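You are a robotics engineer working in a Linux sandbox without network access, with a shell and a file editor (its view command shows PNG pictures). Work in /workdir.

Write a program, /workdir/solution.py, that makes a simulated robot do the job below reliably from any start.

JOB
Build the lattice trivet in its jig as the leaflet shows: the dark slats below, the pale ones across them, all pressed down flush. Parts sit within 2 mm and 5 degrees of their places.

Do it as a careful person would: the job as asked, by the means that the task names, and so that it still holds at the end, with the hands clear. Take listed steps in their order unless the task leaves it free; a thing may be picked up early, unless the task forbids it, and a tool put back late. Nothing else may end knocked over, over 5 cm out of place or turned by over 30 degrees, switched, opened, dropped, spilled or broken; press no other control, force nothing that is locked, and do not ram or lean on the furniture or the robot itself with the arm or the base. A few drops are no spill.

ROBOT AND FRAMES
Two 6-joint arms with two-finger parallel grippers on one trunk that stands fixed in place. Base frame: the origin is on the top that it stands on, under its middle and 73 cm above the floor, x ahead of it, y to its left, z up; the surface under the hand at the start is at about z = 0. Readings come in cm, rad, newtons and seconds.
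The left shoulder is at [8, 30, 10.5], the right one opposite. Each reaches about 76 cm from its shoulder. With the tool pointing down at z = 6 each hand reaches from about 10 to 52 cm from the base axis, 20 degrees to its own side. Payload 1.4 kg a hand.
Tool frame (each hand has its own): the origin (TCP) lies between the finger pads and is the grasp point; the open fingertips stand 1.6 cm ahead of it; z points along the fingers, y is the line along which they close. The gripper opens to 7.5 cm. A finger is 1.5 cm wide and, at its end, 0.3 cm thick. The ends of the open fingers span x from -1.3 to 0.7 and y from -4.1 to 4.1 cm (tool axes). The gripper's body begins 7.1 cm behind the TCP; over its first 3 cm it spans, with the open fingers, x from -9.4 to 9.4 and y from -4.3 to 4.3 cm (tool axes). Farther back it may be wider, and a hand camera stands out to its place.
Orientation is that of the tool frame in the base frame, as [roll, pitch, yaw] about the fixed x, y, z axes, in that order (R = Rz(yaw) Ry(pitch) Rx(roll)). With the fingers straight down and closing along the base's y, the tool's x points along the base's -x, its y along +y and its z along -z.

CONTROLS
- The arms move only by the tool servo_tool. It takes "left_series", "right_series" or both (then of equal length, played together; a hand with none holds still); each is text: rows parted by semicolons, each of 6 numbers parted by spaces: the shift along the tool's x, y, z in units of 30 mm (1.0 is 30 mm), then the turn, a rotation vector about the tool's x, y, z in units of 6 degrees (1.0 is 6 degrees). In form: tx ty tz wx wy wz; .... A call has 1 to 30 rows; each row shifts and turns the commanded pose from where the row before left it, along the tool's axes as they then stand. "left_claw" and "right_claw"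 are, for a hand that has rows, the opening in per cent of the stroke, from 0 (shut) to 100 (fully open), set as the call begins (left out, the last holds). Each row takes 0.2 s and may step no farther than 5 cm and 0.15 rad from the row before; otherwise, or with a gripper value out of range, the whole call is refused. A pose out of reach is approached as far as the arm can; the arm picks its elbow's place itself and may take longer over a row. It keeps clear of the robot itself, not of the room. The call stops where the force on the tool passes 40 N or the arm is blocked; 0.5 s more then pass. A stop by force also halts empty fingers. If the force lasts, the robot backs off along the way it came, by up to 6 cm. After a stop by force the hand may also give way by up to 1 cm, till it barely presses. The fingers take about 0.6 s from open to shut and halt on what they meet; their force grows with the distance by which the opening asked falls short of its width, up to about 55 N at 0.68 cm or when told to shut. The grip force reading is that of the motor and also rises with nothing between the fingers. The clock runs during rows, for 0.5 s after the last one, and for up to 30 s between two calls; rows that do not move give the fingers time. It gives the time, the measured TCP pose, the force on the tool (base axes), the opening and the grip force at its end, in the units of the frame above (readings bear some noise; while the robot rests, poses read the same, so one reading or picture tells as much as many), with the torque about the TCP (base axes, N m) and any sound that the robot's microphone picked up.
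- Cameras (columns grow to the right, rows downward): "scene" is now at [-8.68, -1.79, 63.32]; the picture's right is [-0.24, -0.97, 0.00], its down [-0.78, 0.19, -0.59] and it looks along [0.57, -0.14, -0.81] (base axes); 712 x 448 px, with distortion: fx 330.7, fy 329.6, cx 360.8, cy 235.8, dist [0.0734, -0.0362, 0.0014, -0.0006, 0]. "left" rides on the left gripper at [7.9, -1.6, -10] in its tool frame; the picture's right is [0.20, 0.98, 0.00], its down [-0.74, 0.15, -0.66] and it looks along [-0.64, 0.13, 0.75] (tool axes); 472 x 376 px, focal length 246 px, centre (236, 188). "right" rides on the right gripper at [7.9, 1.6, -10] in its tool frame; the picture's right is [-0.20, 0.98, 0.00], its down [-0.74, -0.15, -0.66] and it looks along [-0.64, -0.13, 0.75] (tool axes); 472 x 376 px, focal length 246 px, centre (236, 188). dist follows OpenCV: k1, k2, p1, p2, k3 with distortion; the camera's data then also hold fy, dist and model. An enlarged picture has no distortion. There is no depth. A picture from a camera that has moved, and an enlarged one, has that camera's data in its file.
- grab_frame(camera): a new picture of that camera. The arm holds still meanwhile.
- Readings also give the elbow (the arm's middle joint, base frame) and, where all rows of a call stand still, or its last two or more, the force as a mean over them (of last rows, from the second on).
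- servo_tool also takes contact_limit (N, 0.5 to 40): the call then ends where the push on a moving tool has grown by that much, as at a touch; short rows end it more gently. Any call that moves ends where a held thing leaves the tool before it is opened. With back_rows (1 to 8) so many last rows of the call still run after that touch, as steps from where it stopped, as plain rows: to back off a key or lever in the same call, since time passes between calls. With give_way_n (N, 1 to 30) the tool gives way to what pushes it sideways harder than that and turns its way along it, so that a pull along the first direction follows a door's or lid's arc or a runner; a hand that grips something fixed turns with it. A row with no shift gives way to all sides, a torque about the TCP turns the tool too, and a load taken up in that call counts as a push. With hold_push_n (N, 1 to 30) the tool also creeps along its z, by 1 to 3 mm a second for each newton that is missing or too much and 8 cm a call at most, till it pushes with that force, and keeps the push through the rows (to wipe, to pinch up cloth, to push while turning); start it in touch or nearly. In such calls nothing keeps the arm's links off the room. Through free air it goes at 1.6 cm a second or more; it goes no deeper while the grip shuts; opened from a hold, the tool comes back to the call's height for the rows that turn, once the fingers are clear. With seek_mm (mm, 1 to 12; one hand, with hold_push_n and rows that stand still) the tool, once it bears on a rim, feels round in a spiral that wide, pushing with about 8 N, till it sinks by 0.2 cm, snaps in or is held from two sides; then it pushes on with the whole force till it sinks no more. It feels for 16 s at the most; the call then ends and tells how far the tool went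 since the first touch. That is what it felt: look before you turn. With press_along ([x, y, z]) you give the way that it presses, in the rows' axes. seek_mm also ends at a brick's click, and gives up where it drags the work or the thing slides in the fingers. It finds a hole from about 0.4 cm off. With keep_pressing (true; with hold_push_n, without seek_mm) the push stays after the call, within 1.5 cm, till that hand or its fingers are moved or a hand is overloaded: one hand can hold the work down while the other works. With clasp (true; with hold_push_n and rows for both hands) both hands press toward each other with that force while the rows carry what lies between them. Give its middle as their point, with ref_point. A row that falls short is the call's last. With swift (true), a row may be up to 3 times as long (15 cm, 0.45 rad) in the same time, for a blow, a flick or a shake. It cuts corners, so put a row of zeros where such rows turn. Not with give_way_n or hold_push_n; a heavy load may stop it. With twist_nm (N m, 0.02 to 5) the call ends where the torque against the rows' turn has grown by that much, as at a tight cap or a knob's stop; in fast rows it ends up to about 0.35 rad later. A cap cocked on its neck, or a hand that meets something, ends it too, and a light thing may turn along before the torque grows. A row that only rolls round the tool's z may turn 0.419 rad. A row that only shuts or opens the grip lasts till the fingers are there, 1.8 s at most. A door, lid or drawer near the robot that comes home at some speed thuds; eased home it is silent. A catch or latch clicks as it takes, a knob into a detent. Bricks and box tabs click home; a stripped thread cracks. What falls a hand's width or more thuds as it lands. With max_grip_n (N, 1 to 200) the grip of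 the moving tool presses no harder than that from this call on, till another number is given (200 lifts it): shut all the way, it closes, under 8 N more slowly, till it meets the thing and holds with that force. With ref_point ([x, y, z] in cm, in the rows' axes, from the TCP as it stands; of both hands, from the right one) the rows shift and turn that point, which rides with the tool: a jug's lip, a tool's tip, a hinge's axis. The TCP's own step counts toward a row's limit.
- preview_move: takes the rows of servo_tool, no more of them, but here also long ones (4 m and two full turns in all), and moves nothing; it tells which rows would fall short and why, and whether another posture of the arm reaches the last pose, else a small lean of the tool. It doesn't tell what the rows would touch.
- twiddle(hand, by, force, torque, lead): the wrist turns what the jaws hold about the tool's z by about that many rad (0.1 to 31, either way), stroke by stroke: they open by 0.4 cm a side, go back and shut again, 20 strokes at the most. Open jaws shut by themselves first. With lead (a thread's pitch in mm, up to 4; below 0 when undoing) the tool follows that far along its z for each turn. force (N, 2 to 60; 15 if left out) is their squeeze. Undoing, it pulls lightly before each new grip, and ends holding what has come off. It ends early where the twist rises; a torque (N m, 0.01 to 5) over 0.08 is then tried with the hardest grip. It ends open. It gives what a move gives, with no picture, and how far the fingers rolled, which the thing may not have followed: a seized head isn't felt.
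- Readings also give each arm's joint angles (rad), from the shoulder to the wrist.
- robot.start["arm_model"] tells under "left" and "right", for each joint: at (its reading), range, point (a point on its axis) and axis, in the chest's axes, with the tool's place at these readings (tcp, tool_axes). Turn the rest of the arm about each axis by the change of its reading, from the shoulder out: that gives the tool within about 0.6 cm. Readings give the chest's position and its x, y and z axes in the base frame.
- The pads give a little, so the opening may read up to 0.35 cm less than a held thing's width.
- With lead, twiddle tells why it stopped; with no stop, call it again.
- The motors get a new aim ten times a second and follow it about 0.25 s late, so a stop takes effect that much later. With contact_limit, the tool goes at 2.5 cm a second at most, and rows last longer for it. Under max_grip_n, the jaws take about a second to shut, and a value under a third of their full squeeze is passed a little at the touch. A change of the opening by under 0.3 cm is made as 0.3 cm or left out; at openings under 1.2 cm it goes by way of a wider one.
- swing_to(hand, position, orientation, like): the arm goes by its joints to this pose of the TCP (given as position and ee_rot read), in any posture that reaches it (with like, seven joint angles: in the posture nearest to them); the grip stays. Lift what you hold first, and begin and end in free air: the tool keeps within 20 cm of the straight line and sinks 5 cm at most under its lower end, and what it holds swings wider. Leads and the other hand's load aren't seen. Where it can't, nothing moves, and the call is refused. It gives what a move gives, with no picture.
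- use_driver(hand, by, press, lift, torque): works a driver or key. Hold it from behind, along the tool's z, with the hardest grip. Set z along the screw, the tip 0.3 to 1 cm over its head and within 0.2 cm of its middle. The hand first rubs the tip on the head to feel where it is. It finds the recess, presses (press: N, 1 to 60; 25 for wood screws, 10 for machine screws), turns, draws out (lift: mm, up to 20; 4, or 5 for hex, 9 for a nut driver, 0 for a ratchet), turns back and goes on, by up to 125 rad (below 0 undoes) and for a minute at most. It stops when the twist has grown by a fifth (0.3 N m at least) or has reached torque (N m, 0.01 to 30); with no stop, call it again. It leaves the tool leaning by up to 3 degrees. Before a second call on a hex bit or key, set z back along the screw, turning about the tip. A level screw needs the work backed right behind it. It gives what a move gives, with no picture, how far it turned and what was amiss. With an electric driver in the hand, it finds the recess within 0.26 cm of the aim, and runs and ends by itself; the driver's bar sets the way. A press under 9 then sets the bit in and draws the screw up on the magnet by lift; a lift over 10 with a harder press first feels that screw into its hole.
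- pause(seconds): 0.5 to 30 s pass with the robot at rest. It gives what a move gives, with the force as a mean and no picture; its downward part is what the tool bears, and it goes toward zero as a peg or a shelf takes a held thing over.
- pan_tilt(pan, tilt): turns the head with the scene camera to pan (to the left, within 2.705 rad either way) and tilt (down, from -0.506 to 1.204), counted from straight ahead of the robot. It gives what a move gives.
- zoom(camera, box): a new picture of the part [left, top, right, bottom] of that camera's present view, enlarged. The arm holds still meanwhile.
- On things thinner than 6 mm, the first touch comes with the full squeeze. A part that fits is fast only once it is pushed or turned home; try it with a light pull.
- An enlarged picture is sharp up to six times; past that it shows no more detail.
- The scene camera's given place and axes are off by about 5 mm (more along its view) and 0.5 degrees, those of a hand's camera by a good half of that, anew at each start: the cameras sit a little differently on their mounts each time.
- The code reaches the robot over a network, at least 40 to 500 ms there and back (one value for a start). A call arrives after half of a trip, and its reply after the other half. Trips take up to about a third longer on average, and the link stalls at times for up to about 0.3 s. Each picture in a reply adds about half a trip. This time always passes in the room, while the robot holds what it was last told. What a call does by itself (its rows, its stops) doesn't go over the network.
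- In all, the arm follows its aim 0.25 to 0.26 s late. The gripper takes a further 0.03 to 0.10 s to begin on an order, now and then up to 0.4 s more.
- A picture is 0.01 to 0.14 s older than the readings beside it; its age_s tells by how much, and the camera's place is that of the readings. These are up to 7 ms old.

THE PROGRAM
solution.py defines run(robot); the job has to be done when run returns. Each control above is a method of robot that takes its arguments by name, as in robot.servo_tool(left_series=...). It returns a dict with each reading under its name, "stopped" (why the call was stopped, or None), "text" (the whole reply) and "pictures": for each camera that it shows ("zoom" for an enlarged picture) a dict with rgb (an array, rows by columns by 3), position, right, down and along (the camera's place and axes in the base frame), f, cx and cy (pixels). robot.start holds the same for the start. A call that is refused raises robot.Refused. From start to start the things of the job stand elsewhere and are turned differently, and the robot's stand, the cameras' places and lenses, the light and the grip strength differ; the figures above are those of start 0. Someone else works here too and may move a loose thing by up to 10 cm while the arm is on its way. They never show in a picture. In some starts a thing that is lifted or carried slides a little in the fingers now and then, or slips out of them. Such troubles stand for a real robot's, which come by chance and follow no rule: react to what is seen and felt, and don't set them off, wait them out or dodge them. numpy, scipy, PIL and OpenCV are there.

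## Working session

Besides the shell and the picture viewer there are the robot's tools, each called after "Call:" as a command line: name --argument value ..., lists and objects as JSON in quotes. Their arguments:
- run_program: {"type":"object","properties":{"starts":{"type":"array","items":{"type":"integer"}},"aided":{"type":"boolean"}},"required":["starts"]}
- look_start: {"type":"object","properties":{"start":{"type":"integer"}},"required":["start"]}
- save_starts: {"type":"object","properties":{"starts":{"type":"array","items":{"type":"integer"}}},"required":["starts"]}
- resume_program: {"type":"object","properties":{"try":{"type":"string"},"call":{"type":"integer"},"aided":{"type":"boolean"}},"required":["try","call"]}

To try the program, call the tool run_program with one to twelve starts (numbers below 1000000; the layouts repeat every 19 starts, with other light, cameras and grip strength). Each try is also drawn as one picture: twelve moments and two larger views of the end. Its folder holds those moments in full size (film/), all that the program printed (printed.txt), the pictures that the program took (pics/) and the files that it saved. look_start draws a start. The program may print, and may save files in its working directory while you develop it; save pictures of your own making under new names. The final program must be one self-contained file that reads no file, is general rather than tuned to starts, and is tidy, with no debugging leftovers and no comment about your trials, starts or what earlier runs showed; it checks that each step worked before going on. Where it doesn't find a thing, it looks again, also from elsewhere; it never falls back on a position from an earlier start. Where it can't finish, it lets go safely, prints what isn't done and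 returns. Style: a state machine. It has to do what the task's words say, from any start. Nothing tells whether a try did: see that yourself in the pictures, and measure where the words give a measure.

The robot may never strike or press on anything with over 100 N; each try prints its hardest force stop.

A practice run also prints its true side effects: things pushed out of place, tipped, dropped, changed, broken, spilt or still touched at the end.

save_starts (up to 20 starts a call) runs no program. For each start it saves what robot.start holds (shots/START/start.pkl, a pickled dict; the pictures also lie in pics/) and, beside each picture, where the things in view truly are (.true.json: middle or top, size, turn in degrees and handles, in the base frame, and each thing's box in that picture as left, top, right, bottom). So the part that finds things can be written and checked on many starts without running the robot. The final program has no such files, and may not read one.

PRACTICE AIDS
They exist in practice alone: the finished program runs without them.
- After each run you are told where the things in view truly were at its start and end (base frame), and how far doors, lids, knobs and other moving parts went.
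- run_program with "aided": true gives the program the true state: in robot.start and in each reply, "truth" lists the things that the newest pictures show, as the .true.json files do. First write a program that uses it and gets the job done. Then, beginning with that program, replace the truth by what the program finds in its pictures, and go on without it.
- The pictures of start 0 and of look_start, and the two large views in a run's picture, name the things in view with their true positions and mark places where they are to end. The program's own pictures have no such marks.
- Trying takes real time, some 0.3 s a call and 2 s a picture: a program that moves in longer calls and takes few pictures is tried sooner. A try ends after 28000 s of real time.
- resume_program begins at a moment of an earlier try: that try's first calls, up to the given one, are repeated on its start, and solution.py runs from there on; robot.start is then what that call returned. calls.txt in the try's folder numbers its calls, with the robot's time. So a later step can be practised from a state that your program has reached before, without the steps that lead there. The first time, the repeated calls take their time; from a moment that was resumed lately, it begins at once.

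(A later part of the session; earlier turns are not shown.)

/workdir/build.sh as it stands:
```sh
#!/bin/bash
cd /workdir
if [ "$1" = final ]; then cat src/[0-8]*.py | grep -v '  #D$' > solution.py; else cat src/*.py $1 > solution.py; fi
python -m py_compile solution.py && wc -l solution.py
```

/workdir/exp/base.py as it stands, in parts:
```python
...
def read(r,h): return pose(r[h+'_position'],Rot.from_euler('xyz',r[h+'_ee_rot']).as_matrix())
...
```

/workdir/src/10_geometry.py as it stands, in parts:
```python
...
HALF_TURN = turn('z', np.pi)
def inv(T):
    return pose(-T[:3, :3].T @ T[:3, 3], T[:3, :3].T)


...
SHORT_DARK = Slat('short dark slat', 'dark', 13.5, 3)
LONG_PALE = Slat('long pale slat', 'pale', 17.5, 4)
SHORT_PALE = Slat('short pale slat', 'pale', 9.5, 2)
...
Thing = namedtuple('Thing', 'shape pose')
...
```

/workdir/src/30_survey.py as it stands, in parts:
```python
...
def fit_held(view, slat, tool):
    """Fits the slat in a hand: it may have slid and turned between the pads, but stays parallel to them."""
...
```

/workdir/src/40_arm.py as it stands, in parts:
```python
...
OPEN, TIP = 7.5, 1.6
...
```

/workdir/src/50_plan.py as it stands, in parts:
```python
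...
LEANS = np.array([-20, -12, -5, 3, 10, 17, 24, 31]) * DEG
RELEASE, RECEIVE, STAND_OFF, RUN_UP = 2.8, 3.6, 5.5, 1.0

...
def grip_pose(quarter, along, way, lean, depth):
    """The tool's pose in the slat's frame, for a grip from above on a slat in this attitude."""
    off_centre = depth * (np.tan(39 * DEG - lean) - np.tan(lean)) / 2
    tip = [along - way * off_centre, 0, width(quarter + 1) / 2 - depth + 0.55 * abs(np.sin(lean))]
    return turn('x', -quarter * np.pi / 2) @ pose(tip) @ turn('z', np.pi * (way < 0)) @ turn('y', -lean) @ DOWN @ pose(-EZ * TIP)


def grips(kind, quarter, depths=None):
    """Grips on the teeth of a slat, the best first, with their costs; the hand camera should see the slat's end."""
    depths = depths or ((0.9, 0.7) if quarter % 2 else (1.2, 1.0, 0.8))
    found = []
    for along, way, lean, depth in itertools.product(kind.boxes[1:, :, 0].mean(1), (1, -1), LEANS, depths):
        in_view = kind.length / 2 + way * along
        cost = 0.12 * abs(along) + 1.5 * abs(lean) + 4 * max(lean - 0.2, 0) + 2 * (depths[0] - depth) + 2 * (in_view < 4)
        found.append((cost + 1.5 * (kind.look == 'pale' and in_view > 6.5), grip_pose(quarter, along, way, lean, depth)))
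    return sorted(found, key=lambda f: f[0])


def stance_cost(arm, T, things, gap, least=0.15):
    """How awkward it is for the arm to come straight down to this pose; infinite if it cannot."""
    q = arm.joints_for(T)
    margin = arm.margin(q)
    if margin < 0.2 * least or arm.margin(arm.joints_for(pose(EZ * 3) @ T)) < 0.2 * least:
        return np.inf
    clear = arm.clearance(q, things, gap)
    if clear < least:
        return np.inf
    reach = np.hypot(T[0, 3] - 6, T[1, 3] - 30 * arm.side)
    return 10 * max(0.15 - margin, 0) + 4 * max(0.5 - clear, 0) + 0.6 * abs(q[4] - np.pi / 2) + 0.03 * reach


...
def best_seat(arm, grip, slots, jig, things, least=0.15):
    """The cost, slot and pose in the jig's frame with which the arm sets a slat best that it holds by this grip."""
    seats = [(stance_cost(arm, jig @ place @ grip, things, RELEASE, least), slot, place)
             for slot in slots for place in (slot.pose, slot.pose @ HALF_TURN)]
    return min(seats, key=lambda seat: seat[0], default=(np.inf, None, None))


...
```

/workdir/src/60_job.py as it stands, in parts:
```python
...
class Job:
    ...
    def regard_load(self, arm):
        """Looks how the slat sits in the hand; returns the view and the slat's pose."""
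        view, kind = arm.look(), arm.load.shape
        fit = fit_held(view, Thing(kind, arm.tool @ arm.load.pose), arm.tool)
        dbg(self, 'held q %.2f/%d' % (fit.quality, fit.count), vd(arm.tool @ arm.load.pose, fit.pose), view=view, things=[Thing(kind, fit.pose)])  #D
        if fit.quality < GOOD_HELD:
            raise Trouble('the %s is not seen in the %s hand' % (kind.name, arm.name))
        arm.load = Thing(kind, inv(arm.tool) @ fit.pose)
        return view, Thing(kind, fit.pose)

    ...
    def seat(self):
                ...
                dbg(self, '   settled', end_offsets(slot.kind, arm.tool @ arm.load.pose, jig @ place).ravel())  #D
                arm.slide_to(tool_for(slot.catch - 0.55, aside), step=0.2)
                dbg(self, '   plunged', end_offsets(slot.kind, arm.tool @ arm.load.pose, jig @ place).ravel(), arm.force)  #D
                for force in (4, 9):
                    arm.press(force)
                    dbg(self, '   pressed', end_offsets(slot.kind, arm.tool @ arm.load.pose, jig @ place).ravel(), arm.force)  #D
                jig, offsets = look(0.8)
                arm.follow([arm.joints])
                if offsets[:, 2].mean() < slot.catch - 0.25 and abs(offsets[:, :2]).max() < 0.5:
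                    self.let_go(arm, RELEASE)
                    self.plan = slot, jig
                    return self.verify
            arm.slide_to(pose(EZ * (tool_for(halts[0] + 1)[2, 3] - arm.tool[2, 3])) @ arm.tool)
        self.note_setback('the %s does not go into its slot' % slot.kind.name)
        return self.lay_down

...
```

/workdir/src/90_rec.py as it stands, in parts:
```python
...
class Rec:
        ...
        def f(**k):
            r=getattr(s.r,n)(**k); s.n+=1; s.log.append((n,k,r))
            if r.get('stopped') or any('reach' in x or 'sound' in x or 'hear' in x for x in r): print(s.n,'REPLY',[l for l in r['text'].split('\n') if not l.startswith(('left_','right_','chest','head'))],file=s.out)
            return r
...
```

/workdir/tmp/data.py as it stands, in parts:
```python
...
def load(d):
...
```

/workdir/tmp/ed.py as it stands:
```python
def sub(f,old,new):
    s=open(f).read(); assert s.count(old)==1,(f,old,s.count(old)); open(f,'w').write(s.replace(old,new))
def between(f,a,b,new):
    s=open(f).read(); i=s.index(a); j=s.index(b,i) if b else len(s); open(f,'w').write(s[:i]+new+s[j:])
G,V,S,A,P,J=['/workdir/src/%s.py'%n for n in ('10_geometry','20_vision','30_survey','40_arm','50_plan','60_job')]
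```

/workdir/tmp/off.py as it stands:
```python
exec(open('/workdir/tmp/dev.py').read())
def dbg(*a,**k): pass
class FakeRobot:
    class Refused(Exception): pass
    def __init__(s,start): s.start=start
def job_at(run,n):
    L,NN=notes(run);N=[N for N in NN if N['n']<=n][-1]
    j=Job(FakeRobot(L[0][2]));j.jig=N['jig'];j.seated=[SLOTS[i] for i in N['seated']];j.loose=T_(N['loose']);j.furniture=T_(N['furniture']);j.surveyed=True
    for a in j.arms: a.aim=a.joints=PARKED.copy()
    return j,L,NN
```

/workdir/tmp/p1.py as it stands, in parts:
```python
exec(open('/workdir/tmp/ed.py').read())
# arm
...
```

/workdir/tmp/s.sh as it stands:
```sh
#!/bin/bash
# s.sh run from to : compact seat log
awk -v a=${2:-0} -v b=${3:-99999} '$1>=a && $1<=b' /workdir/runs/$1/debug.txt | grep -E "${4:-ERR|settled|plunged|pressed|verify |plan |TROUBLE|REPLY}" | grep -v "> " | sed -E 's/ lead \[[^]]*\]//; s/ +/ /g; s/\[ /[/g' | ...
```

Call:
run_program --starts '[0,9,1,2]' --aided true

```text
start 0: the program ran to its end; ended at 703 s after 364 calls; force stops 0; side effects: none; picture: runs/019_start0/film.png
truly, at the start (base frame, cm): trivet jig middle [42.2, -8.3, 2.0], turned 83.0 degrees; long walnut slat middle [36.0, 27.0, 2.0], turned -9.0 degrees; long walnut slat middle [37.2, 13.4, 2.0], turned 168.0 degrees; short walnut slat middle [38.5, 21.3, 2.0], turned -23.0 degrees; short walnut slat middle [44.1, 33.9, 2.0], turned 144.0 degrees; long maple slat middle [33.2, -22.8, 1.1], turned 173.0 degrees; long maple slat middle [40.1, -38.6, 2.0], turned 1.0 degrees; long maple slat middle [47.1, -44.2, 2.0], turned 0.0 degrees; short maple slat middle [38.5, -33.8, 2.0], turned -1.0 degrees; short maple slat middle [42.0, -52.2, 1.8], turned -152.0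 degrees; dark slat board middle [37.6, 23.8, 0.5], turned -97.0 degrees; pale slat board middle [40.1, -38.6, 0.5], turned -90.0 degrees; orange featherboard middle [38.4, 51.0, 0.7], turned 1.0 degrees; new featherboard middle [38.4, 60.5, 0.7], turned -4.0 degrees; trivet leaflet middle [67.3, -7.4, 13.3], turned -90.0 degrees
truly, at the end (base frame, cm): trivet jig middle [42.2, -8.3, 2.0], turned 83.0 degrees; long walnut slat middle [44.2, -8.6, 4.5], turned 83.0 degrees; long walnut slat middle [40.2, -8.1, 4.5], turned 83.0 degrees; short walnut slat middle [36.2, -7.5, 4.5], turned -97.0 degrees; short walnut slat middle [48.1, -9.1, 4.5], turned 83.0 degrees; long maple slat middle [42.7, -4.4, 4.5], turned -7.0 degrees; long maple slat middle [42.2, -8.3, 4.5], turned -7.0 degrees; long maple slat middle [41.7, -12.3, 4.5], turned -7.0 degrees; short maple slat middle [41.2, -16.3, 4.5], turned -8.0 degrees; short maple slat middle [43.2, -0.4, 4.5], turned 172.0 degrees; black star knob middle [28.5, 70.5, 1.4], turned 90.0 degrees; new featherboard middle [38.4, 60.5, 0.7], turned -4.0 degrees; orange featherboard middle [38.4, 51.0, 0.7], turned 1.0 degrees
The trivet is built.

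start 9: the program ran to its end; ended at 809 s after 388 calls; force stops 0; side effects: none; picture: runs/019_start9/film.png
truly, at the start (base frame, cm): trivet jig middle [34.2, 5.6, 2.0], turned -80.0 degrees; long walnut slat middle [31.5, 40.8, 2.0], turned -178.0 degrees; long walnut slat middle [32.9, 26.8, 2.0], turned 3.0 degrees; short walnut slat middle [33.6, 32.6, 2.0], turned 5.0 degrees; short walnut slat middle [27.0, 36.5, 2.0], turned -1.0 degrees; long maple slat middle [35.3, -13.9, 2.0], turned 2.0 degrees; long maple slat middle [34.5, -23.5, 2.0], turned 1.0 degrees; long maple slat middle [32.2, -28.7, 2.0], turned -4.0 degrees; short maple slat middle [37.3, -18.0, 2.0], turned 16.0 degrees; short maple slat middle [40.2, -38.8, 1.1], turned 166.0 degrees; dark slat board middle [33.5, 35.6, 0.5], turned -87.0 degrees; pale slat board middle [34.5, -23.5, 0.5], turned -90.0 degrees; trivet leaflet middle [62.5, 7.0, 13.3], turned -90.0 degrees; orange featherboard middle [33.4, 66.0, 0.7], turned 1.0 degrees
truly, at the end (base frame, cm): trivet jig middle [34.2, 5.6, 2.0], turned -80.0 degrees; long walnut slat middle [36.1, 5.9, 4.5], turned 100.0 degrees; long walnut slat middle [32.2, 5.2, 4.5], turned -80.0 degrees; short walnut slat middle [40.1, 6.6, 4.5], turned -80.0 degrees; short walnut slat middle [28.3, 4.5, 4.5], turned -80.0 degrees; long maple slat middle [33.5, 9.5, 4.5], turned 10.0 degrees; long maple slat middle [34.9, 1.6, 4.5], turned 10.0 degrees; long maple slat middle [34.1, 5.6, 4.5], turned 10.0 degrees; short maple slat middle [35.5, -2.3, 4.5], turned 10.0 degrees; short maple slat middle [32.8, 13.4, 4.5], turned -170.0 degrees; orange featherboard middle [33.4, 66.0, 0.7], turned 1.0 degrees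; new featherboard middle [33.4, 75.5, 0.7], turned -4.0 degrees; dark slat board middle [33.5, 35.6, 0.5], turned -87.0 degrees
Setback: the short pale slat is not seen in the left hand.
Setback: the short pale slat is not seen in the left hand.
The trivet is built.

start 1: the program ran to its end; ended at 700 s after 394 calls; force stops 0; side effects: none; picture: runs/019_start1/film.png
truly, at the start (base frame, cm): trivet jig middle [35.0, 2.0, 2.0], turned -90.0 degrees; long walnut slat middle [44.1, 34.5, 2.0], turned -85.0 degrees; long walnut slat middle [26.9, 17.0, 0.6], turned 1.0 degrees; short walnut slat middle [31.3, 29.7, 2.0], turned -11.0 degrees; short walnut slat middle [26.9, 41.4, 2.0], turned 131.0 degrees; long maple slat middle [39.1, -15.7, 2.0], turned -164.0 degrees; long maple slat middle [33.0, -26.6, 2.0], turned -2.0 degrees; long maple slat middle [31.9, -31.3, 2.0], turned -3.0 degrees; short maple slat middle [31.6, -21.7, 2.0], turned -4.0 degrees; short maple slat middle [30.4, -40.2, 0.6], turned 176.0 degrees; dark slat board middle [33.2, 33.2, 0.5], turned -80.0 degrees; pale slat board middle [33.0, -26.6, 0.5], turned -93.0 degrees; orange featherboard middle [33.4, 61.0, 0.7], turned 1.0 degrees; trivet leaflet middle [62.5, 2.0, 13.3], turned -90.0 degrees; new featherboard middle [33.4, 70.5, 0.7], turned -4.0 degrees
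truly, at the end (base frame, cm): trivet jig middle [35.0, 2.0, 2.0], turned -90.0 degrees; long walnut slat middle [33.0, 2.0, 4.5], turned 90.0 degrees; long walnut slat middle [37.0, 2.0, 4.5], turned 90.0 degrees; short walnut slat middle [29.0, 1.9, 4.5], turned -90.0 degrees; short walnut slat middle [41.0, 2.0, 4.5], turned 90.0 degrees; long maple slat middle [35.0, 6.0, 4.5], turned -180.0 degrees; long maple slat middle [35.0, -2.0, 4.5], turned 0.0 degrees; long maple slat middle [35.0, 2.0, 4.5], turned 0.0 degrees; short maple slat middle [35.0, -6.0, 4.5], turned 0.0 degrees; short maple slat middle [35.0, 10.0, 4.5], turned 0.0 degrees; orange featherboard middle [33.4, 61.0, 0.7], turned 1.0 degrees; new featherboard middle [33.4, 70.5, 0.7], turned -4.0 degrees; dark slat board middle [33.2, 33.2, 0.5], turned -80.0 degrees
The trivet is built.

start 2: the program ran to its end; ended at 623 s after 356 calls; force stops 0; side effects: none; picture: runs/019_start2/film.png
truly, at the start (base frame, cm): trivet jig middle [35.5, 11.3, 2.0], turned -76.0 degrees; long walnut slat middle [40.6, 46.8, 2.0], turned 11.0 degrees; long walnut slat middle [37.2, 33.7, 2.0], turned -7.0 degrees; short walnut slat middle [39.2, 37.0, 2.0], turned 166.0 degrees; short walnut slat middle [36.2, 56.9, 0.6], turned -6.0 degrees; long maple slat middle [40.3, -9.5, 2.0], turned 0.0 degrees; long maple slat middle [39.1, -19.1, 2.0], turned -1.0 degrees; long maple slat middle [38.2, -23.9, 2.0], turned -2.0 degrees; short maple slat middle [37.7, -14.2, 2.0], turned -3.0 degrees; short maple slat middle [36.7, -32.1, 1.9], turned -140.0 degrees; pale slat board middle [39.1, -19.1, 0.5], turned -92.0 degrees; dark slat board middle [39.2, 42.2, 0.5], turned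 -97.0 degrees; trivet leaflet middle [67.5, 12.0, 13.3], turned -90.0 degrees; orange featherboard middle [38.4, 71.0, 0.7], turned 1.0 degrees
truly, at the end (base frame, cm): trivet jig middle [35.5, 11.3, 2.0], turned -76.0 degrees; long walnut slat middle [37.4, 11.7, 4.5], turned -76.0 degrees; long walnut slat middle [33.5, 10.8, 4.5], turned -76.0 degrees; short walnut slat middle [29.6, 9.8, 4.5], turned 104.0 degrees; short walnut slat middle [41.3, 12.7, 4.5], turned -76.0 degrees; long maple slat middle [34.5, 15.1, 4.5], turned 14.0 degrees; long maple slat middle [36.4, 7.4, 4.5], turned 14.0 degrees; long maple slat middle [35.4, 11.3, 4.5], turned 14.0 degrees; short maple slat middle [37.4, 3.5, 4.5], turned 14.0 degrees; short maple slat middle [33.5, 19.0, 4.5], turned -166.0 degrees; orange featherboard middle [38.4, 71.0, 0.7], turned 1.0 degrees; new featherboard middle [38.4, 80.5, 0.7], turned -4.0 degrees; dark slat board middle [39.2, 42.2, 0.5], turned -97.0 degrees
The trivet is built.
```

```bash
cd /workdir; python tmp/att.py 019; tmp/s.sh 019_start9 270 345 "held|offered|take|TROUBLE|plan|lay|gap"; tmp/s.sh 019_start1 0 400 "push"; tmp/s.sh 019_start2 0 400 "push|calib q"
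```

```text
019_start0
  46 l l d a0 g+6.5 z(-0.29) |-0.07 -0.01>-0.19 +0.02 z0.12 V1 0.65 -0.00 z0.04,-0.05
  75 l l d a0 g-9.1 z(+0.09) |+0.12 +0.06>+0.52 -0.01 z0.00 |-0.01 +0.01>+0.01 +0.01 z-0.17 V0 0.56 -0.00 z0.01,0.07
 121 l s d a0 g+2.5 z(-0.17) |+0.04 +0.02>-0.05 +0.04 z0.20 V3 0.59 +0.00 z0.02,-0.04
 147 l s d a0 g+2.5 z(-0.05) lay_down
 161 r s d a0 g-2.5 z(+0.17) |+0.00 +0.00>+0.15 +0.01 z-0.07 V2 0.62 -0.00 z0.08,-0.02
 199 r l p a0 g-4.5 z(+0.17) |-0.03 +0.06>-0.11 -0.04 z0.04 V4 0.77 +0.01 z-0.01,0.04
 222 r l p a0 g-4.5 z(+0.17) |+0.03 -0.02>-0.08 -0.02 z0.02 V5 0.76 -0.00 z-0.02,0.07
 248 r l p a2 g+4.5 z(-0.17) hand_over |-0.09 +0.02>-0.27 +0.05 z0.10 V6 0.81 +0.00 z-0.07,-0.08
 297 r s p a0 g+0.5 z(-0.17) |+0.02 -0.06>+0.07 +0.06 z0.03 V7 0.76 +0.01 z-0.02,0.01
 327 r s p a0 g-0.5 z(+0.29) |+0.03 +0.07>+0.03 -0.04 z-0.02 V8 0.70 -0.00 z-0.00,0.04
019_start1
  44 l l d a0 g-2.5 z(+0.05) |+0.07 -0.04>-0.00 -0.04 z0.30 |+0.07 -0.01>-0.02 -0.01 z0.32 |+0.24 +0.02>+0.25 +0.04 z0.64 |-0.15 -0.04>-0.13 -0.01 z0.14 V1 0.64 +0.01 z-0.06,-0.25
 100 r l d a1 g-9.1 z(-0.17) hand_over |-0.14 -0.15>-0.24 -0.01 z0.27 |+0.04 +0.01>+0.07 +0.03 z0.18 V0 0.65 +0.00 z-0.02,-0.15
 156 l s d a0 g+2.5 z(-0.05) |+0.06 -0.02>-0.04 +0.04 z0.12 V3 0.58 +0.01 z-0.02,-0.19
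 180 l s d a0 g+2.5 z(-0.05) |-0.02 -0.04>-0.09 +0.01 z-0.03 V2 0.65 -0.00 z0.03,-0.04
 213 r l p a0 g+4.5 z(-0.05) |+0.01 +0.01>+0.11 +0.07 z0.01 V4 0.79 +0.01 z-0.05,-0.07
 238 r l p a0 g+4.5 z(-0.05) |+0.06 +0.01>+0.12 +0.03 z0.08 V5 0.78 +0.01 z-0.02,-0.08
 265 r l p a0 g-4.5 z(+0.17) |-0.02 +0.00>-0.16 -0.00 z0.04 V6 0.79 +0.00 z-0.04,-0.07
 290 r s p a0 g+0.5 z(-0.17) |-0.00 +0.01>+0.08 +0.04 z0.07 V7 0.76 +0.01 z-0.03,-0.02 make_room push
 329 r s p a3 g+0.3 z(-0.05) hand_over lay_down
 358 l s p a0 g-0.5 z(+0.05) |-0.01 +0.01>+0.00 +0.07 z-0.10 V8 0.78 +0.01 z-0.04,-0.03
019_start2
  46 l l d a0 g+2.5 z(-0.05) |-0.06 -0.01>-0.03 +0.01 z0.14 V1 0.68 +0.01 z0.01,-0.21
  73 l l d a0 g-2.5 z(+0.05) |+0.04 -0.02>-0.02 -0.02 z0.13 V0 0.70 +0.01 z0.02,-0.24
  99 l s d a0 g+2.5 z(-0.05) |-0.09 -0.06>-0.08 +0.04 z-0.05 V3 0.61 -0.00 z0.06,-0.01 make_room push
 141 l s d a1 g-5.4 z(-0.05) hand_over lay_down
 170 l s d a0 g+2.5 z(-0.05) |-0.04 -0.01>-0.14 +0.01 z-0.18 V2 0.67 +0.01 z-0.01,-0.24
 206 r l p a0 g+4.5 z(-0.17) |+0.03 +0.08>+0.13 +0.08 z0.03 V4 0.83 +0.01 z-0.06,-0.08
 236 r l p a0 g-4.5 z(+0.17) |-0.02 -0.06>-0.11 -0.03 z0.03 V5 0.81 +0.01 z-0.05,-0.08
 263 l l p a0 g-4.5 z(+0.29) |-0.05 -0.00>-0.04 +0.08 z-0.09 V6 0.81 +0.00 z-0.00,0.01
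 293 r s p a0 g+0.5 z(-0.17) |-0.09 +0.02>+0.06 +0.06 z0.00 V7 0.79 +0.01 z-0.04,-0.02
 317 r s p a0 g-4.2 z(+0.52) |+0.03 +0.02>+0.43 -0.04 z0.04 V8 0.78 +0.00 z-0.06,-0.04
019_start9
  46 l l d a0 g-2.5 z(+0.05) |-0.01 -0.10>-0.02 -0.04 z0.29 |+0.02 +0.03>+0.10 -0.05 z0.31 |+0.37 -0.01>+0.34 +0.03 z0.31 |-0.23 -0.04>-0.19 -0.04 z0.18 V1 0.62 +0.00 z-0.04,-0.32
 105 l l d a0 g-2.5 z(-0.09) |+0.02 -0.00>-0.05 -0.03 z-0.02 V0 0.66 -0.00 z0.03,-0.14
 128 l s d a0 g-2.5 z(-0.09) |+0.03 -0.01>+0.01 -0.07 z0.06 V3 0.58 -0.00 z0.05,-0.06
 153 l s d a0 g-2.5 z(+0.05) |-0.05 +0.01>+0.05 +0.01 z0.09 V2 0.61 +0.00 z-0.04,-0.22
 188 r l p a0 g+4.5 z(-0.05) |+0.03 +0.03>+0.15 +0.06 z0.12 V4 0.75 +0.01 z-0.06,-0.00
 216 r l p a0 g-4.5 z(+0.17) |-0.06 -0.01>-0.13 -0.03 z0.08 V5 0.76 +0.01 z-0.03,-0.09
 243 r l p a0 g-4.5 z(+0.17) |-0.02 +0.03>-0.10 -0.01 z0.04 V6 0.75 +0.00 z-0.06,-0.13
 272 r s p a0 g-0.5 z(+0.17) |-0.09 -0.04>-0.13 -0.02 z0.20 V7 0.75 +0.01 z-0.03,-0.04
 298 r s p a2 g+0.5 z(-0.05) hand_over T: short pale slat is not seen in the left hand T: short pale slat is not seen in the left hand lay_down
 355 l s p a0 g+0.4 z(-0.05) |-0.04 +0.02>+0.05 -0.06 z-0.06 V8 0.76 +0.01 z-0.05,-0.07
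272 plan right short pale slat att 0 cost 1.2 grip [-0.5 0. 1.57] [0.17 0. -0.98] 2.7
279 gap 1.1 held [-0.22 -0.06 1.71]
281 held q 0.60/34 [-0.1 0.02 -0.04 -0.03 -0.01 -0.2 ]
283 held q 0.62/34 [0. 0.01 0.01 0.08 -0. 0.03]
285 held q 0.64/34 [-0.01 0. 0.02 0.1 0. 0.04]
293 held q 0.63/34 [0.01 -0. -0.01 0.06 -0.01 0.02]
298 plan right short pale slat att 2 cost 1.1 grip [0.49 0. -1.53] [-0.05 -0. 1. ] 2.7
305 gap 1.12 held [-0.43 -0.01 1.42]
307 held q 0.49/40 [-0.05 -0. -0.02 -0.11 0.01 -0.11]
310 held q 0.50/26 [-0.02 0.01 -0.01 -0.05 0.01 0.02]
313 offered q 0.75/46 [0.29 0.12 -0.42 0.02 -0.06 0.1 ]
316 at take [0. 0.01 -0.06 -0.24 -0.18 0.31]
317 gap 1.1 held [-4.31 0.01 1.24]
323 held q 0.43/5 [-0.2 -0. -0.85 0. -7.01 -0. ]
325 held q 0.31/9 [0.21 -0. 0. -0. -0. -0.01]
325 TROUBLE the short pale slat is not seen in the left hand
339 held q 0.32/10 [0.21 0. -0. 0. 0. 0.01]
339 TROUBLE the short pale slat is not seen in the left hand
312 push right [-0.18 -2.49 0. ] [0.08 -1.69 -2.1 ]
318 at push [0.11 0.02 0.26] [0.8 0.1 3. ]
319 pushed [-0.55 -3.04 -0.31] [-1.5 2.2 -0.3]
13 calib q 0.78 [-0.62 0.08 -0.13 0.67 2.02 -4.33] [0.3 -0.65 -0.01 -2.16 -1.48 -4.05]
15 calib q 0.73 [-0.06 -0.1 -0.1 -0.52 -0.03 0.1 ] [-0.01 -0.09 -0.05 -0.11 -0.4 0.33]
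17 calib q 0.78 [-0.14 0. 0.12 0.62 -0.22 0. ] [-0.23 -0.02 0.23 0.11 0.61 -0.23]
20 calib q 0.76 [-0.04 -0.03 -0.1 0.21 -0.35 -0.07] [0.16 0.02 -0.2 0.23 -0.33 0.1 ]
22 calib q 0.78 [0.23 -0.01 0.02 0.01 -0.34 -0.28] [-0.01 -0.02 0.04 0.41 -0.17 0.04]
27 calib q 0.75 [-1.77 -0.16 -0. 4.51 -0.88 -4.37] [2.8 0.2 1.84 -1.66 -6.03 -1.07]
29 calib q 0.74 [-0.07 -0.13 -0.03 -0.04 0.6 0.3 ] [0.11 -0.08 0.21 -0.37 -0.42 -0.38]
32 calib q 0.74 [0.31 -0.06 -0.08 0.07 -0.01 -0.4 ] [-0.18 0.08 -0.17 -0.04 -0.18 -0.36]
34 calib q 0.76 [-0.01 0.12 0.11 -0.2 0.06 0.35] [0.15 0.19 0.06 0.24 -0.04 0.33]
36 calib q 0.79 [-0.17 0.08 0.05 0.65 -0. 0.36] [-0.09 -0.1 0.11 -0.05 0.7 -0.24]
124 push left [0.28 2.48 0. ] [0.08 1.69 -2.1 ]
130 at push [0.13 0.14 0.54] [1.2 0.2 1.3]
131 pushed [0.36 3.28 -0.15] [-2.2 -1.4 0.1]
```

View /workdir/runs/019_start9/film.png

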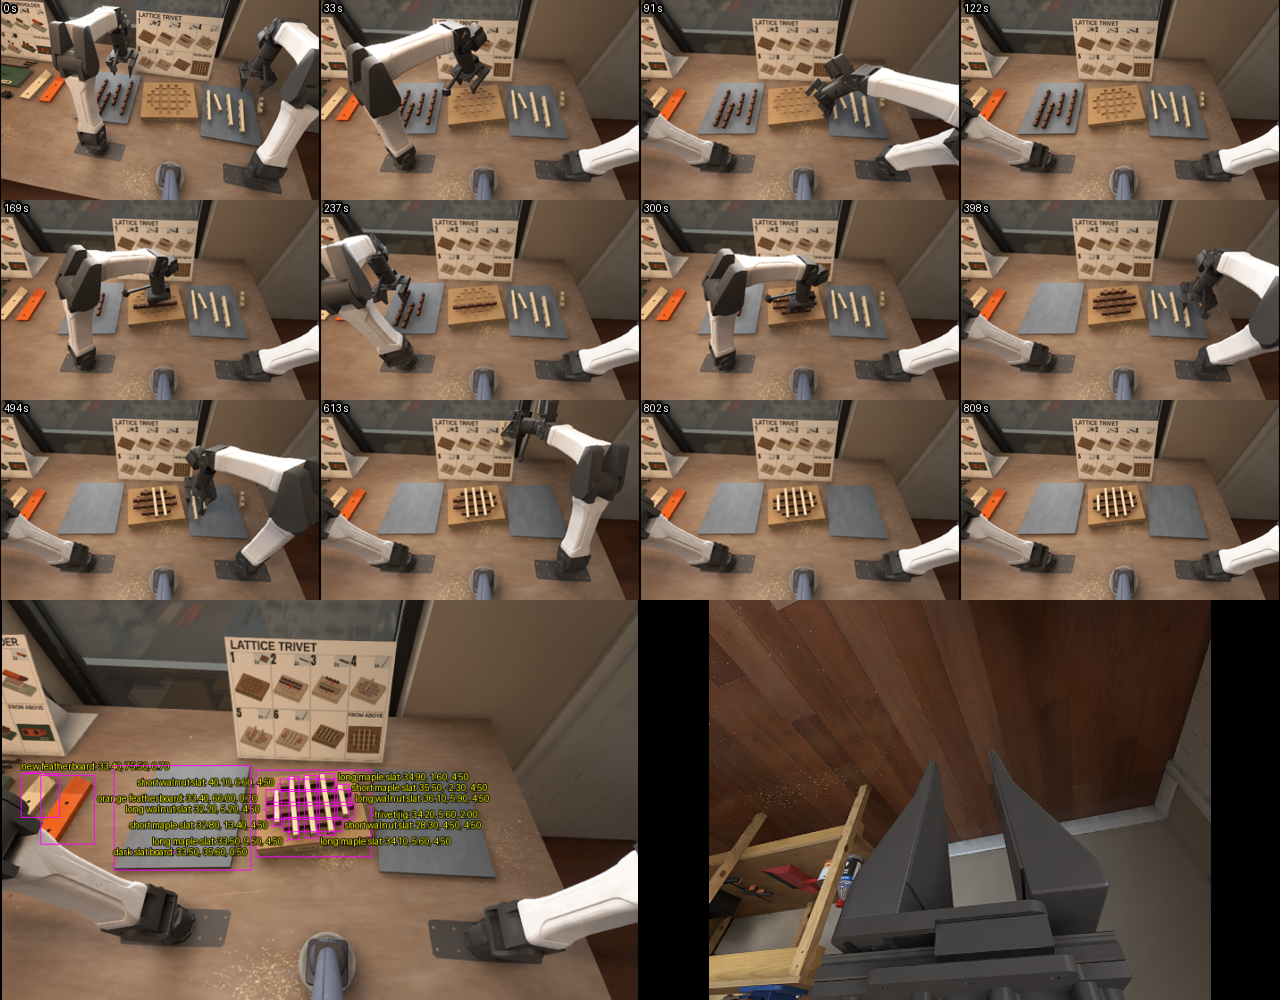

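```bash
cd /workdir && cat > tmp/p2.py <<'E'
exec(open('/workdir/tmp/ed.py').read())
between(P,"def grips(kind","def stance_cost",'''def length_in_view(kind, grip):
    """How far the slat stands out of the fingers on the side of the hand camera."""
    return kind.length / 2 - np.sign(grip[0, 0]) * (grip[0, 3] + grip[0, 2] * TIP)


def grips(kind, quarter, depths=None):
    """Grips on the teeth of a slat, the best first, with their costs; the hand camera should see the slat's end."""
    depths = depths or ((0.9, 0.7) if quarter % 2 else (1.2, 1.0, 0.8))
    found = []
    for along, way, lean, depth in itertools.product(kind.boxes[1:, :, 0].mean(1), (1, -1), LEANS, depths):
        grip = grip_pose(quarter, along, way, lean, depth)
        in_view = length_in_view(kind, grip)
        cost = 0.12 * abs(along) + 1.5 * abs(lean) + 4 * max(lean - 0.2, 0) + 2 * (depths[0] - depth)
        found.append((cost + 4 * (in_view < LEAST_IN_VIEW) + 1.5 * (kind.look == 'pale' and in_view > 6.5), grip))
    return sorted(found, key=lambda f: f[0])


''')
sub(P,"RELEASE, RECEIVE,","LEAST_IN_VIEW = 2.5\nRELEASE, RECEIVE,")
sub(P,'''             for slot in slots for place in (slot.pose, slot.pose @ HALF_TURN)]''','''             for slot in slots if length_in_view(slot.kind, grip) > LEAST_IN_VIEW
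             for place in (slot.pose, slot.pose @ HALF_TURN)]''')
sub(J,'''        fit = fit_held(view, Thing(kind, arm.tool @ arm.load.pose), arm.tool)
''','''        expected = Thing(kind, arm.tool @ arm.load.pose)
        if length_in_view(kind, inv(arm.load.pose)) < LEAST_IN_VIEW:
            return view, expected
        fit = fit_held(view, expected, arm.tool)
''')
sub(J,"offsets[:, 2].mean() < slot.catch - 0.25","offsets[:, 2].mean() < 0.76 * slot.catch")
E
python tmp/p2.py && ./build.sh && cat > tmp/t21.py <<'E'
exec(open('/workdir/tmp/off.py').read())
for k in (SHORT_PALE,LONG_PALE,SHORT_DARK):
  print(k.name,sorted({(round(length_in_view(k,g),1)) for c,g in grips(k,0,(1.2,))}))
for q in range(4): print([round(length_in_view(SHORT_PALE,grip_pose(q,3.7,w,.1,1)),1) for w in (1,-1)])
E
python tmp/t21.py
```

```text
1770 solution.py
short pale slat [np.float64(-0.2), np.float64(0.2), np.float64(0.4), np.float64(0.6), np.float64(0.8), np.float64(1.0), np.float64(1.2), np.float64(1.3), np.float64(3.5), np.float64(3.9), np.float64(4.1), np.float64(4.3), np.float64(4.5), np.float64(4.7), np.float64(4.9), np.float64(5.0), np.float64(7.2), np.float64(7.6), np.float64(7.8), np.float64(8.0), np.float64(8.2), np.float64(8.4), np.float64(8.6), np.float64(8.7)]
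long pale slat [np.float64(-0.2), np.float64(0.2), np.float64(0.4), np.float64(0.6), np.float64(0.8), np.float64(1.0), np.float64(1.2), np.float64(1.3), np.float64(3.5), np.float64(3.9), np.float64(4.1), np.float64(4.3), np.float64(4.5), np.float64(4.7), np.float64(4.9), np.float64(5.0), np.float64(7.5), np.float64(7.9), np.float64(8.1), np.float64(8.3), np.float64(8.5), np.float64(8.7), np.float64(8.9), np.float64(9.0), np.float64(11.5), np.float64(11.9), np.float64(12.1), np.float64(12.3), np.float64(12.5), np.float64(12.7), np.float64(12.9), np.float64(13.0), np.float64(15.2), np.float64(15.6), np.float64(15.8), np.float64(16.0), np.float64(16.2), np.float64(16.4), np.float64(16.6), np.float64(16.7)]
short dark slat [np.float64(-0.2), np.float64(0.2), np.float64(0.4), np.float64(0.6), np.float64(0.8), np.float64(1.0), np.float64(1.2), np.float64(1.3), np.float64(3.5), np.float64(3.9), np.float64(4.1), np.float64(4.3), np.float64(4.5), np.float64(4.7), np.float64(4.9), np.float64(5.0), np.float64(7.5), np.float64(7.9), np.float64(8.1), np.float64(8.3), np.float64(8.5), np.float64(8.7), np.float64(8.9), np.float64(9.0), np.float64(11.2), np.float64(11.6), np.float64(11.8), np.float64(12.0), np.float64(12.2), np.float64(12.4), np.float64(12.6), np.float64(12.7)]
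[np.float64(8.2), np.float64(0.8)]
[np.float64(8.2), np.float64(0.8)]
[np.float64(8.2), np.float64(0.8)]
[np.float64(8.2), np.float64(0.8)]
```

Call:
run_program --starts '[41,43,44,45,46,48,49,50]' --aided true

```text
start 41: the program ran to its end; ended at 528 s after 335 calls; force stops 0; side effects: none; picture: runs/020_start41/film.png
truly, at the start (base frame, cm): trivet jig middle [34.5, -7.1, 2.0], turned 92.0 degrees; long walnut slat middle [32.9, 24.9, 2.0], turned 1.0 degrees; long walnut slat middle [32.3, 19.6, 2.0], turned -169.0 degrees; short walnut slat middle [45.0, 33.1, 2.0], turned -88.0 degrees; short walnut slat middle [33.9, 30.5, 2.0], turned -16.0 degrees; long maple slat middle [40.7, -26.6, 2.0], turned 1.0 degrees; long maple slat middle [39.7, -36.2, 2.0], turned 0.0 degrees; long maple slat middle [33.8, -41.1, 2.0], turned 0.0 degrees; short maple slat middle [38.2, -31.4, 2.0], turned -2.0 degrees; short maple slat middle [40.5, -49.0, 2.0], turned -85.0 degrees; pale slat board middle [39.7, -36.2, 0.5], turned -91.0 degrees; dark slat board middle [35.1, 22.0, 0.5], turned -87.0 degrees; orange featherboard middle [38.4, 51.0, 0.7], turned 1.0 degrees; new featherboard middle [38.4, 60.5, 0.7], turned -4.0 degrees; trivet leaflet middle [66.7, -6.0, 13.3], turned -90.0 degrees
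truly, at the end (base frame, cm): trivet jig middle [34.5, -7.1, 2.0], turned 92.0 degrees; long walnut slat middle [32.5, -7.2, 4.5], turned -88.0 degrees; long walnut slat middle [36.5, -7.1, 4.5], turned 92.0 degrees; short walnut slat middle [40.5, -6.9, 4.5], turned 92.0 degrees; short walnut slat middle [28.5, -7.4, 4.5], turned -88.0 degrees; long maple slat middle [34.3, -3.2, 4.5], turned 3.0 degrees; long maple slat middle [34.6, -11.1, 4.5], turned 3.0 degrees; long maple slat middle [34.5, -7.1, 4.5], turned 3.0 degrees; short maple slat middle [34.8, -15.2, 4.5], turned 3.0 degrees; short maple slat middle [34.1, 0.8, 4.5], turned 2.0 degrees; black star knob middle [28.5, 70.5, 1.4], turned 90.0 degrees; new featherboard middle [38.4, 60.5, 0.7], turned -4.0 degrees; orange featherboard middle [38.4, 51.0, 0.7], turned 1.0 degrees; pale slat board middle [39.7, -36.2, 0.5], turned -91.0 degrees
Setback: the long dark slat does not sit flush.
The trivet is built.

start 43: the program ran to its end; ended at 596 s after 363 calls; force stops 0; side effects: none; picture: runs/020_start43/film.png
truly, at the start (base frame, cm): trivet jig middle [40.0, -3.0, 2.0], turned -90.0 degrees; long walnut slat middle [35.8, 29.5, 2.0], turned 179.0 degrees; long walnut slat middle [36.0, 16.8, 2.0], turned -162.0 degrees; short walnut slat middle [49.2, 30.0, 2.0], turned 97.0 degrees; short walnut slat middle [39.1, 34.2, 2.0], turned 170.0 degrees; long maple slat middle [41.3, -22.7, 2.0], turned 1.0 degrees; long maple slat middle [40.4, -32.3, 2.0], turned 0.0 degrees; long maple slat middle [39.5, -37.1, 2.0], turned -1.0 degrees; short maple slat middle [36.1, -27.6, 2.0], turned -168.0 degrees; short maple slat middle [42.9, -44.0, 2.0], turned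 -165.0 degrees; dark slat board middle [38.7, 28.8, 0.5], turned -88.0 degrees; pale slat board middle [40.4, -32.3, 0.5], turned -91.0 degrees; orange featherboard middle [38.4, 56.0, 0.7], turned 1.0 degrees; new featherboard middle [38.4, 65.5, 0.7], turned -4.0 degrees; trivet leaflet middle [68.2, -3.6, 13.3], turned -90.0 degrees
truly, at the end (base frame, cm): trivet jig middle [40.0, -3.0, 2.0], turned -90.0 degrees; long walnut slat middle [38.0, -3.0, 4.5], turned 90.0 degrees; long walnut slat middle [42.0, -3.0, 4.5], turned 90.0 degrees; short walnut slat middle [46.0, -3.0, 4.5], turned 90.0 degrees; short walnut slat middle [34.0, -3.0, 4.5], turned 90.0 degrees; long maple slat middle [39.9, 1.0, 4.5], turned 0.0 degrees; long maple slat middle [40.0, -3.0, 4.5], turned 0.0 degrees; long maple slat middle [40.0, -7.0, 4.5], turned 0.0 degrees; short maple slat middle [40.0, -11.0, 4.5], turned 180.0 degrees; short maple slat middle [40.0, 5.0, 4.5], turned 180.0 degrees; orange featherboard middle [38.4, 56.0, 0.7], turned 1.0 degrees; new featherboard middle [38.4, 65.5, 0.7], turned -4.0 degrees
The trivet is built.

start 44: the program ran to its end; ended at 697 s after 410 calls; force stops 0; side effects: none; picture: runs/020_start44/film.png
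truly, at the start (base frame, cm): trivet jig middle [21.8, -4.9, 2.0], turned -20.0 degrees; long walnut slat middle [27.5, 30.5, 2.0], turned -2.0 degrees; long walnut slat middle [23.5, 16.2, 2.0], turned 174.0 degrees; short walnut slat middle [29.5, 24.5, 2.0], turned 2.0 degrees; short walnut slat middle [32.2, 39.7, 2.0], turned 71.0 degrees; long maple slat middle [30.5, -24.1, 2.0], turned 3.0 degrees; long maple slat middle [37.3, -32.1, 2.0], turned 6.0 degrees; long maple slat middle [22.7, -37.5, 2.0], turned -177.0 degrees; short maple slat middle [28.7, -47.1, 1.9], turned 109.0 degrees; short maple slat middle [36.4, -45.7, 2.0], turned 145.0 degrees; dark slat board middle [29.5, 27.5, 0.5], turned -90.0 degrees; pale slat board middle [29.9, -33.7, 0.5], turned -89.0 degrees; orange featherboard middle [28.4, 56.0, 0.7], turned 1.0 degrees; trivet leaflet middle [57.4, -3.5, 13.3], turned -91.0 degrees; new featherboard middle [28.4, 65.5, 0.7], turned -4.0 degrees
truly, at the end (base frame, cm): trivet jig middle [21.8, -4.9, 2.0], turned -20.0 degrees; long walnut slat middle [22.4, -3.0, 4.5], turned -20.0 degrees; long walnut slat middle [21.1, -6.8, 4.5], turned 160.0 degrees; short walnut slat middle [19.8, -10.6, 4.5], turned 160.0 degrees; short walnut slat middle [23.8, 0.7, 4.5], turned -20.0 degrees; long maple slat middle [21.8, -4.9, 4.5], turned 71.0 degrees; long maple slat middle [18.0, -3.6, 4.5], turned 71.0 degrees; long maple slat middle [25.5, -6.3, 4.5], turned -109.0 degrees; short maple slat middle [14.2, -2.2, 4.5], turned -109.0 degrees; short maple slat middle [29.3, -7.6, 4.5], turned -109.0 degrees; orange featherboard middle [28.4, 56.0, 0.7], turned 1.0 degrees; new featherboard middle [28.4, 65.5, 0.7], turned -4.0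 degrees; pale slat board middle [29.9, -33.7, 0.5], turned -89.0 degrees
Setback: the short dark slat does not sit flush.
Setback: the short dark slat does not go into its slot.
The trivet is built.

start 45: the program ran to its end; ended at 704 s after 376 calls; force stops 0; side effects: none; picture: runs/020_start45/film.png
truly, at the start (base frame, cm): trivet jig middle [33.5, 11.6, 2.0], turned 23.0 degrees; long walnut slat middle [32.1, 54.0, 2.0], turned 57.0 degrees; long walnut slat middle [38.5, 33.8, 2.0], turned 0.0 degrees; short walnut slat middle [32.5, 38.5, 2.0], turned 1.0 degrees; short walnut slat middle [46.5, 53.2, 2.0], turned -14.0 degrees; long maple slat middle [36.6, -7.6, 2.0], turned 175.0 degrees; long maple slat middle [39.5, -18.5, 2.0], turned 1.0 degrees; long maple slat middle [38.7, -23.3, 2.0], turned 0.0 degrees; short maple slat middle [37.9, -13.7, 2.0], turned -1.0 degrees; short maple slat middle [31.6, -31.8, 1.1], turned 0.0 degrees; pale slat board middle [39.5, -18.5, 0.5], turned -90.0 degrees; dark slat board middle [39.5, 42.5, 0.5], turned -90.0 degrees; trivet leaflet middle [67.5, 12.7, 13.3], turned -92.0 degrees; orange featherboard middle [38.4, 71.0, 0.7], turned 1.0 degrees
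truly, at the end (base frame, cm): trivet jig middle [33.5, 11.6, 2.0], turned 23.0 degrees; long walnut slat middle [34.2, 9.8, 4.5], turned 23.0 degrees; long walnut slat middle [32.7, 13.4, 4.5], turned 23.0 degrees; short walnut slat middle [31.1, 17.1, 4.5], turned 23.0 degrees; short walnut slat middle [35.8, 6.1, 4.5], turned 23.0 degrees; long maple slat middle [33.4, 11.6, 4.5], turned 113.0 degrees; long maple slat middle [37.1, 13.2, 4.5], turned 113.0 degrees; long maple slat middle [29.8, 10.0, 4.5], turned 113.0 degrees; short maple slat middle [40.8, 14.7, 4.5], turned -67.0 degrees; short maple slat middle [26.1, 8.5, 4.5], turned 113.0 degrees; orange featherboard middle [38.4, 71.0, 0.7], turned 1.0 degrees; new featherboard middle [38.4, 80.5, 0.7], turned -4.0 degrees; dark slat board middle [39.5, 42.5, 0.5], turned -90.0 degrees
Setback: the long pale slat is not where it was.
Setback: the long pale slat is not where it was.
The trivet is built.

start 46: the program ran to its end; ended at 720 s after 387 calls; force stops 0; side effects: none; picture: runs/020_start46/film.png
truly, at the start (base frame, cm): trivet jig middle [40.0, 2.0, 2.0], turned -90.0 degrees; long walnut slat middle [41.3, 33.6, 2.0], turned -176.0 degrees; long walnut slat middle [46.3, 17.8, 0.6], turned -172.0 degrees; short walnut slat middle [38.8, 28.7, 2.0], turned 9.0 degrees; short walnut slat middle [34.4, 42.2, 2.0], turned -133.0 degrees; long maple slat middle [47.3, -22.2, 2.0], turned -88.0 degrees; long maple slat middle [33.8, -28.1, 2.0], turned -170.0 degrees; long maple slat middle [38.2, -33.3, 2.0], turned -1.0 degrees; short maple slat middle [33.9, -20.5, 2.0], turned 15.0 degrees; short maple slat middle [43.4, -44.1, 0.6], turned 0.0 degrees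; dark slat board middle [38.4, 31.7, 0.5], turned -83.0 degrees; pale slat board middle [39.1, -28.6, 0.5], turned -91.0 degrees; orange featherboard middle [38.4, 61.0, 0.7], turned 1.0 degrees; trivet leaflet middle [67.9, 2.9, 13.3], turned -89.0 degrees; new featherboard middle [38.4, 70.5, 0.7], turned -4.0 degrees
truly, at the end (base frame, cm): trivet jig middle [40.0, 2.0, 2.0], turned -90.0 degrees; long walnut slat middle [38.0, 2.0, 4.5], turned 90.0 degrees; long walnut slat middle [42.0, 2.0, 4.5], turned -90.0 degrees; short walnut slat middle [46.0, 2.0, 4.5], turned -90.0 degrees; short walnut slat middle [34.0, 2.0, 4.5], turned 90.0 degrees; long maple slat middle [40.0, 6.0, 4.5], turned 180.0 degrees; long maple slat middle [40.0, 2.0, 4.5], turned 180.0 degrees; long maple slat middle [40.0, -2.0, 4.5], turned 0.0 degrees; short maple slat middle [40.0, -6.0, 4.5], turned 0.0 degrees; short maple slat middle [39.9, 10.0, 4.5], turned 0.0 degrees; orange featherboard middle [38.4, 61.0, 0.7], turned 1.0 degrees; new featherboard middle [38.4, 70.5, 0.7], turned -4.0 degrees
Setback: the short pale slat cannot be handed over.
The trivet is built.

start 48: the program ran to its end; ended at 640 s after 339 calls; force stops 0; side effects: none; picture: runs/020_start48/film.png
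truly, at the start (base frame, cm): trivet jig middle [32.3, 1.9, 2.0], turned -113.0 degrees; long walnut slat middle [37.5, 35.5, 2.0], turned -2.0 degrees; long walnut slat middle [38.5, 23.8, 2.0], turned 0.0 degrees; short walnut slat middle [39.5, 29.5, 2.0], turned 2.0 degrees; short walnut slat middle [41.0, 44.5, 2.0], turned 177.0 degrees; long maple slat middle [40.3, -18.9, 2.0], turned 2.0 degrees; long maple slat middle [39.5, -28.5, 2.0], turned 1.0 degrees; long maple slat middle [35.0, -41.9, 1.9], turned -88.0 degrees; short maple slat middle [43.4, -23.6, 2.0], turned -14.0 degrees; short maple slat middle [42.3, -39.0, 2.0], turned 44.0 degrees; dark slat board middle [39.5, 32.5, 0.5], turned -90.0 degrees; pale slat board middle [39.5, -28.5, 0.5], turned -90.0 degrees; orange featherboard middle [38.4, 61.0, 0.7], turned 1.0 degrees; trivet leaflet middle [66.3, 3.6, 13.3], turned -90.0 degrees; new featherboard middle [38.4, 70.5, 0.7], turned -4.0 degrees
truly, at the end (base frame, cm): trivet jig middle [32.3, 1.9, 2.0], turned -113.0 degrees; long walnut slat middle [30.4, 2.7, 4.5], turned -113.0 degrees; long walnut slat middle [34.1, 1.1, 4.5], turned -113.0 degrees; short walnut slat middle [26.7, 4.2, 4.5], turned -113.0 degrees; short walnut slat middle [37.8, -0.4, 4.5], turned 67.0 degrees; long maple slat middle [33.8, 5.6, 4.5], turned -23.0 degrees; long maple slat middle [32.3, 1.9, 4.5], turned -23.0 degrees; long maple slat middle [30.7, -1.8, 4.5], turned -23.0 degrees; short maple slat middle [29.1, -5.5, 4.5], turned -23.0 degrees; short maple slat middle [35.3, 9.3, 4.5], turned 157.0 degrees; orange featherboard middle [38.4, 61.0, 0.7], turned 1.0 degrees; new featherboard middle [38.4, 70.5, 0.7], turned -4.0 degrees
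Setback: no free way for the right arm.
The trivet is built.

start 49: the program ran to its end; ended at 495 s after 304 calls; force stops 0; side effects: none; picture: runs/020_start49/film.png
truly, at the start (base frame, cm): trivet jig middle [41.9, -3.7, 2.0], turned 100.0 degrees; long walnut slat middle [32.5, 26.6, 2.0], turned 0.0 degrees; long walnut slat middle [39.2, 17.7, 2.0], turned 2.0 degrees; short walnut slat middle [40.0, 23.4, 2.0], turned 4.0 degrees; short walnut slat middle [48.1, 34.5, 2.0], turned -6.0 degrees; long maple slat middle [37.9, -23.9, 2.0], turned 0.0 degrees; long maple slat middle [36.7, -33.4, 2.0], turned -1.0 degrees; long maple slat middle [35.7, -38.2, 2.0], turned -2.0 degrees; short maple slat middle [46.5, -27.8, 2.0], turned -178.0 degrees; short maple slat middle [40.0, -42.1, 2.0], turned -11.0 degrees; dark slat board middle [39.9, 26.4, 0.5], turned -88.0 degrees; pale slat board middle [36.7, -33.4, 0.5], turned -92.0 degrees; orange featherboard middle [38.4, 56.0, 0.7], turned 1.0 degrees; new featherboard middle [38.4, 65.5, 0.7], turned -4.0 degrees; trivet leaflet middle [67.2, -2.4, 13.3], turned -90.0 degrees
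truly, at the end (base frame, cm): trivet jig middle [41.9, -3.7, 2.0], turned 100.0 degrees; long walnut slat middle [39.9, -4.1, 4.5], turned -80.0 degrees; long walnut slat middle [43.8, -3.4, 4.5], turned -80.0 degrees; short walnut slat middle [36.0, -4.8, 4.5], turned -80.0 degrees; short walnut slat middle [47.8, -2.6, 4.5], turned -80.0 degrees; long maple slat middle [41.2, 0.2, 4.5], turned 11.0 degrees; long maple slat middle [41.9, -3.7, 4.5], turned 11.0 degrees; long maple slat middle [42.6, -7.7, 4.5], turned 11.0 degrees; short maple slat middle [40.4, 4.1, 4.5], turned -170.0 degrees; short maple slat middle [43.3, -11.6, 4.5], turned 11.0 degrees; orange featherboard middle [38.4, 56.0, 0.7], turned 1.0 degrees; new featherboard middle [38.4, 65.5, 0.7], turned -4.0 degrees
The trivet is built.

start 50: the program ran to its end; ended at 639 s after 416 calls; force stops 0; side effects: none; picture: runs/020_start50/film.png
truly, at the start (base frame, cm): trivet jig middle [38.1, -0.8, 2.0], turned 180.0 degrees; long walnut slat middle [36.7, 33.2, 2.0], turned -9.0 degrees; long walnut slat middle [36.3, 21.4, 2.0], turned -7.0 degrees; short walnut slat middle [38.0, 27.0, 2.0], turned -5.0 degrees; short walnut slat middle [37.3, 40.2, 2.0], turned -170.0 degrees; long maple slat middle [36.3, -19.7, 2.0], turned 0.0 degrees; long maple slat middle [34.0, -41.2, 2.0], turned 3.0 degrees; long maple slat middle [34.1, -34.0, 2.0], turned -2.0 degrees; short maple slat middle [33.7, -24.4, 2.0], turned -3.0 degrees; short maple slat middle [37.7, -28.4, 2.0], turned 2.0 degrees; dark slat board middle [38.4, 29.9, 0.5], turned -97.0 degrees; pale slat board middle [35.1, -29.2, 0.5], turned -92.0 degrees; orange featherboard middle [38.4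, 61.0, 0.7], turned 1.0 degrees; trivet leaflet middle [66.8, 2.9, 13.3], turned -91.0 degrees; new featherboard middle [38.4, 70.5, 0.7], turned -4.0 degrees
truly, at the end (base frame, cm): trivet jig middle [38.1, -0.8, 2.0], turned 180.0 degrees; long walnut slat middle [38.1, 1.2, 4.5], turned 0.0 degrees; long walnut slat middle [38.0, -2.8, 4.5], turned 0.0 degrees; short walnut slat middle [38.1, 5.2, 4.5], turned 0.0 degrees; short walnut slat middle [38.0, -6.8, 4.5], turned 180.0 degrees; long maple slat middle [42.0, -0.8, 4.5], turned 90.0 degrees; long maple slat middle [34.1, -0.8, 4.5], turned 90.0 degrees; long maple slat middle [38.0, -0.8, 4.5], turned 90.0 degrees; short maple slat middle [30.1, -0.7, 4.5], turned 90.0 degrees; short maple slat middle [46.0, -0.9, 4.5], turned 90.0 degrees; orange featherboard middle [38.4, 61.0, 0.7], turned 1.0 degrees; new featherboard middle [38.4, 70.5, 0.7], turned -4.0 degrees
Setback: the left arm was stopped (stopped in row 6 (left hand): the held thing left the tool; the commanded pose is now the measured one).
Setback: the short dark slat does not sit flush.
The trivet is built.
```

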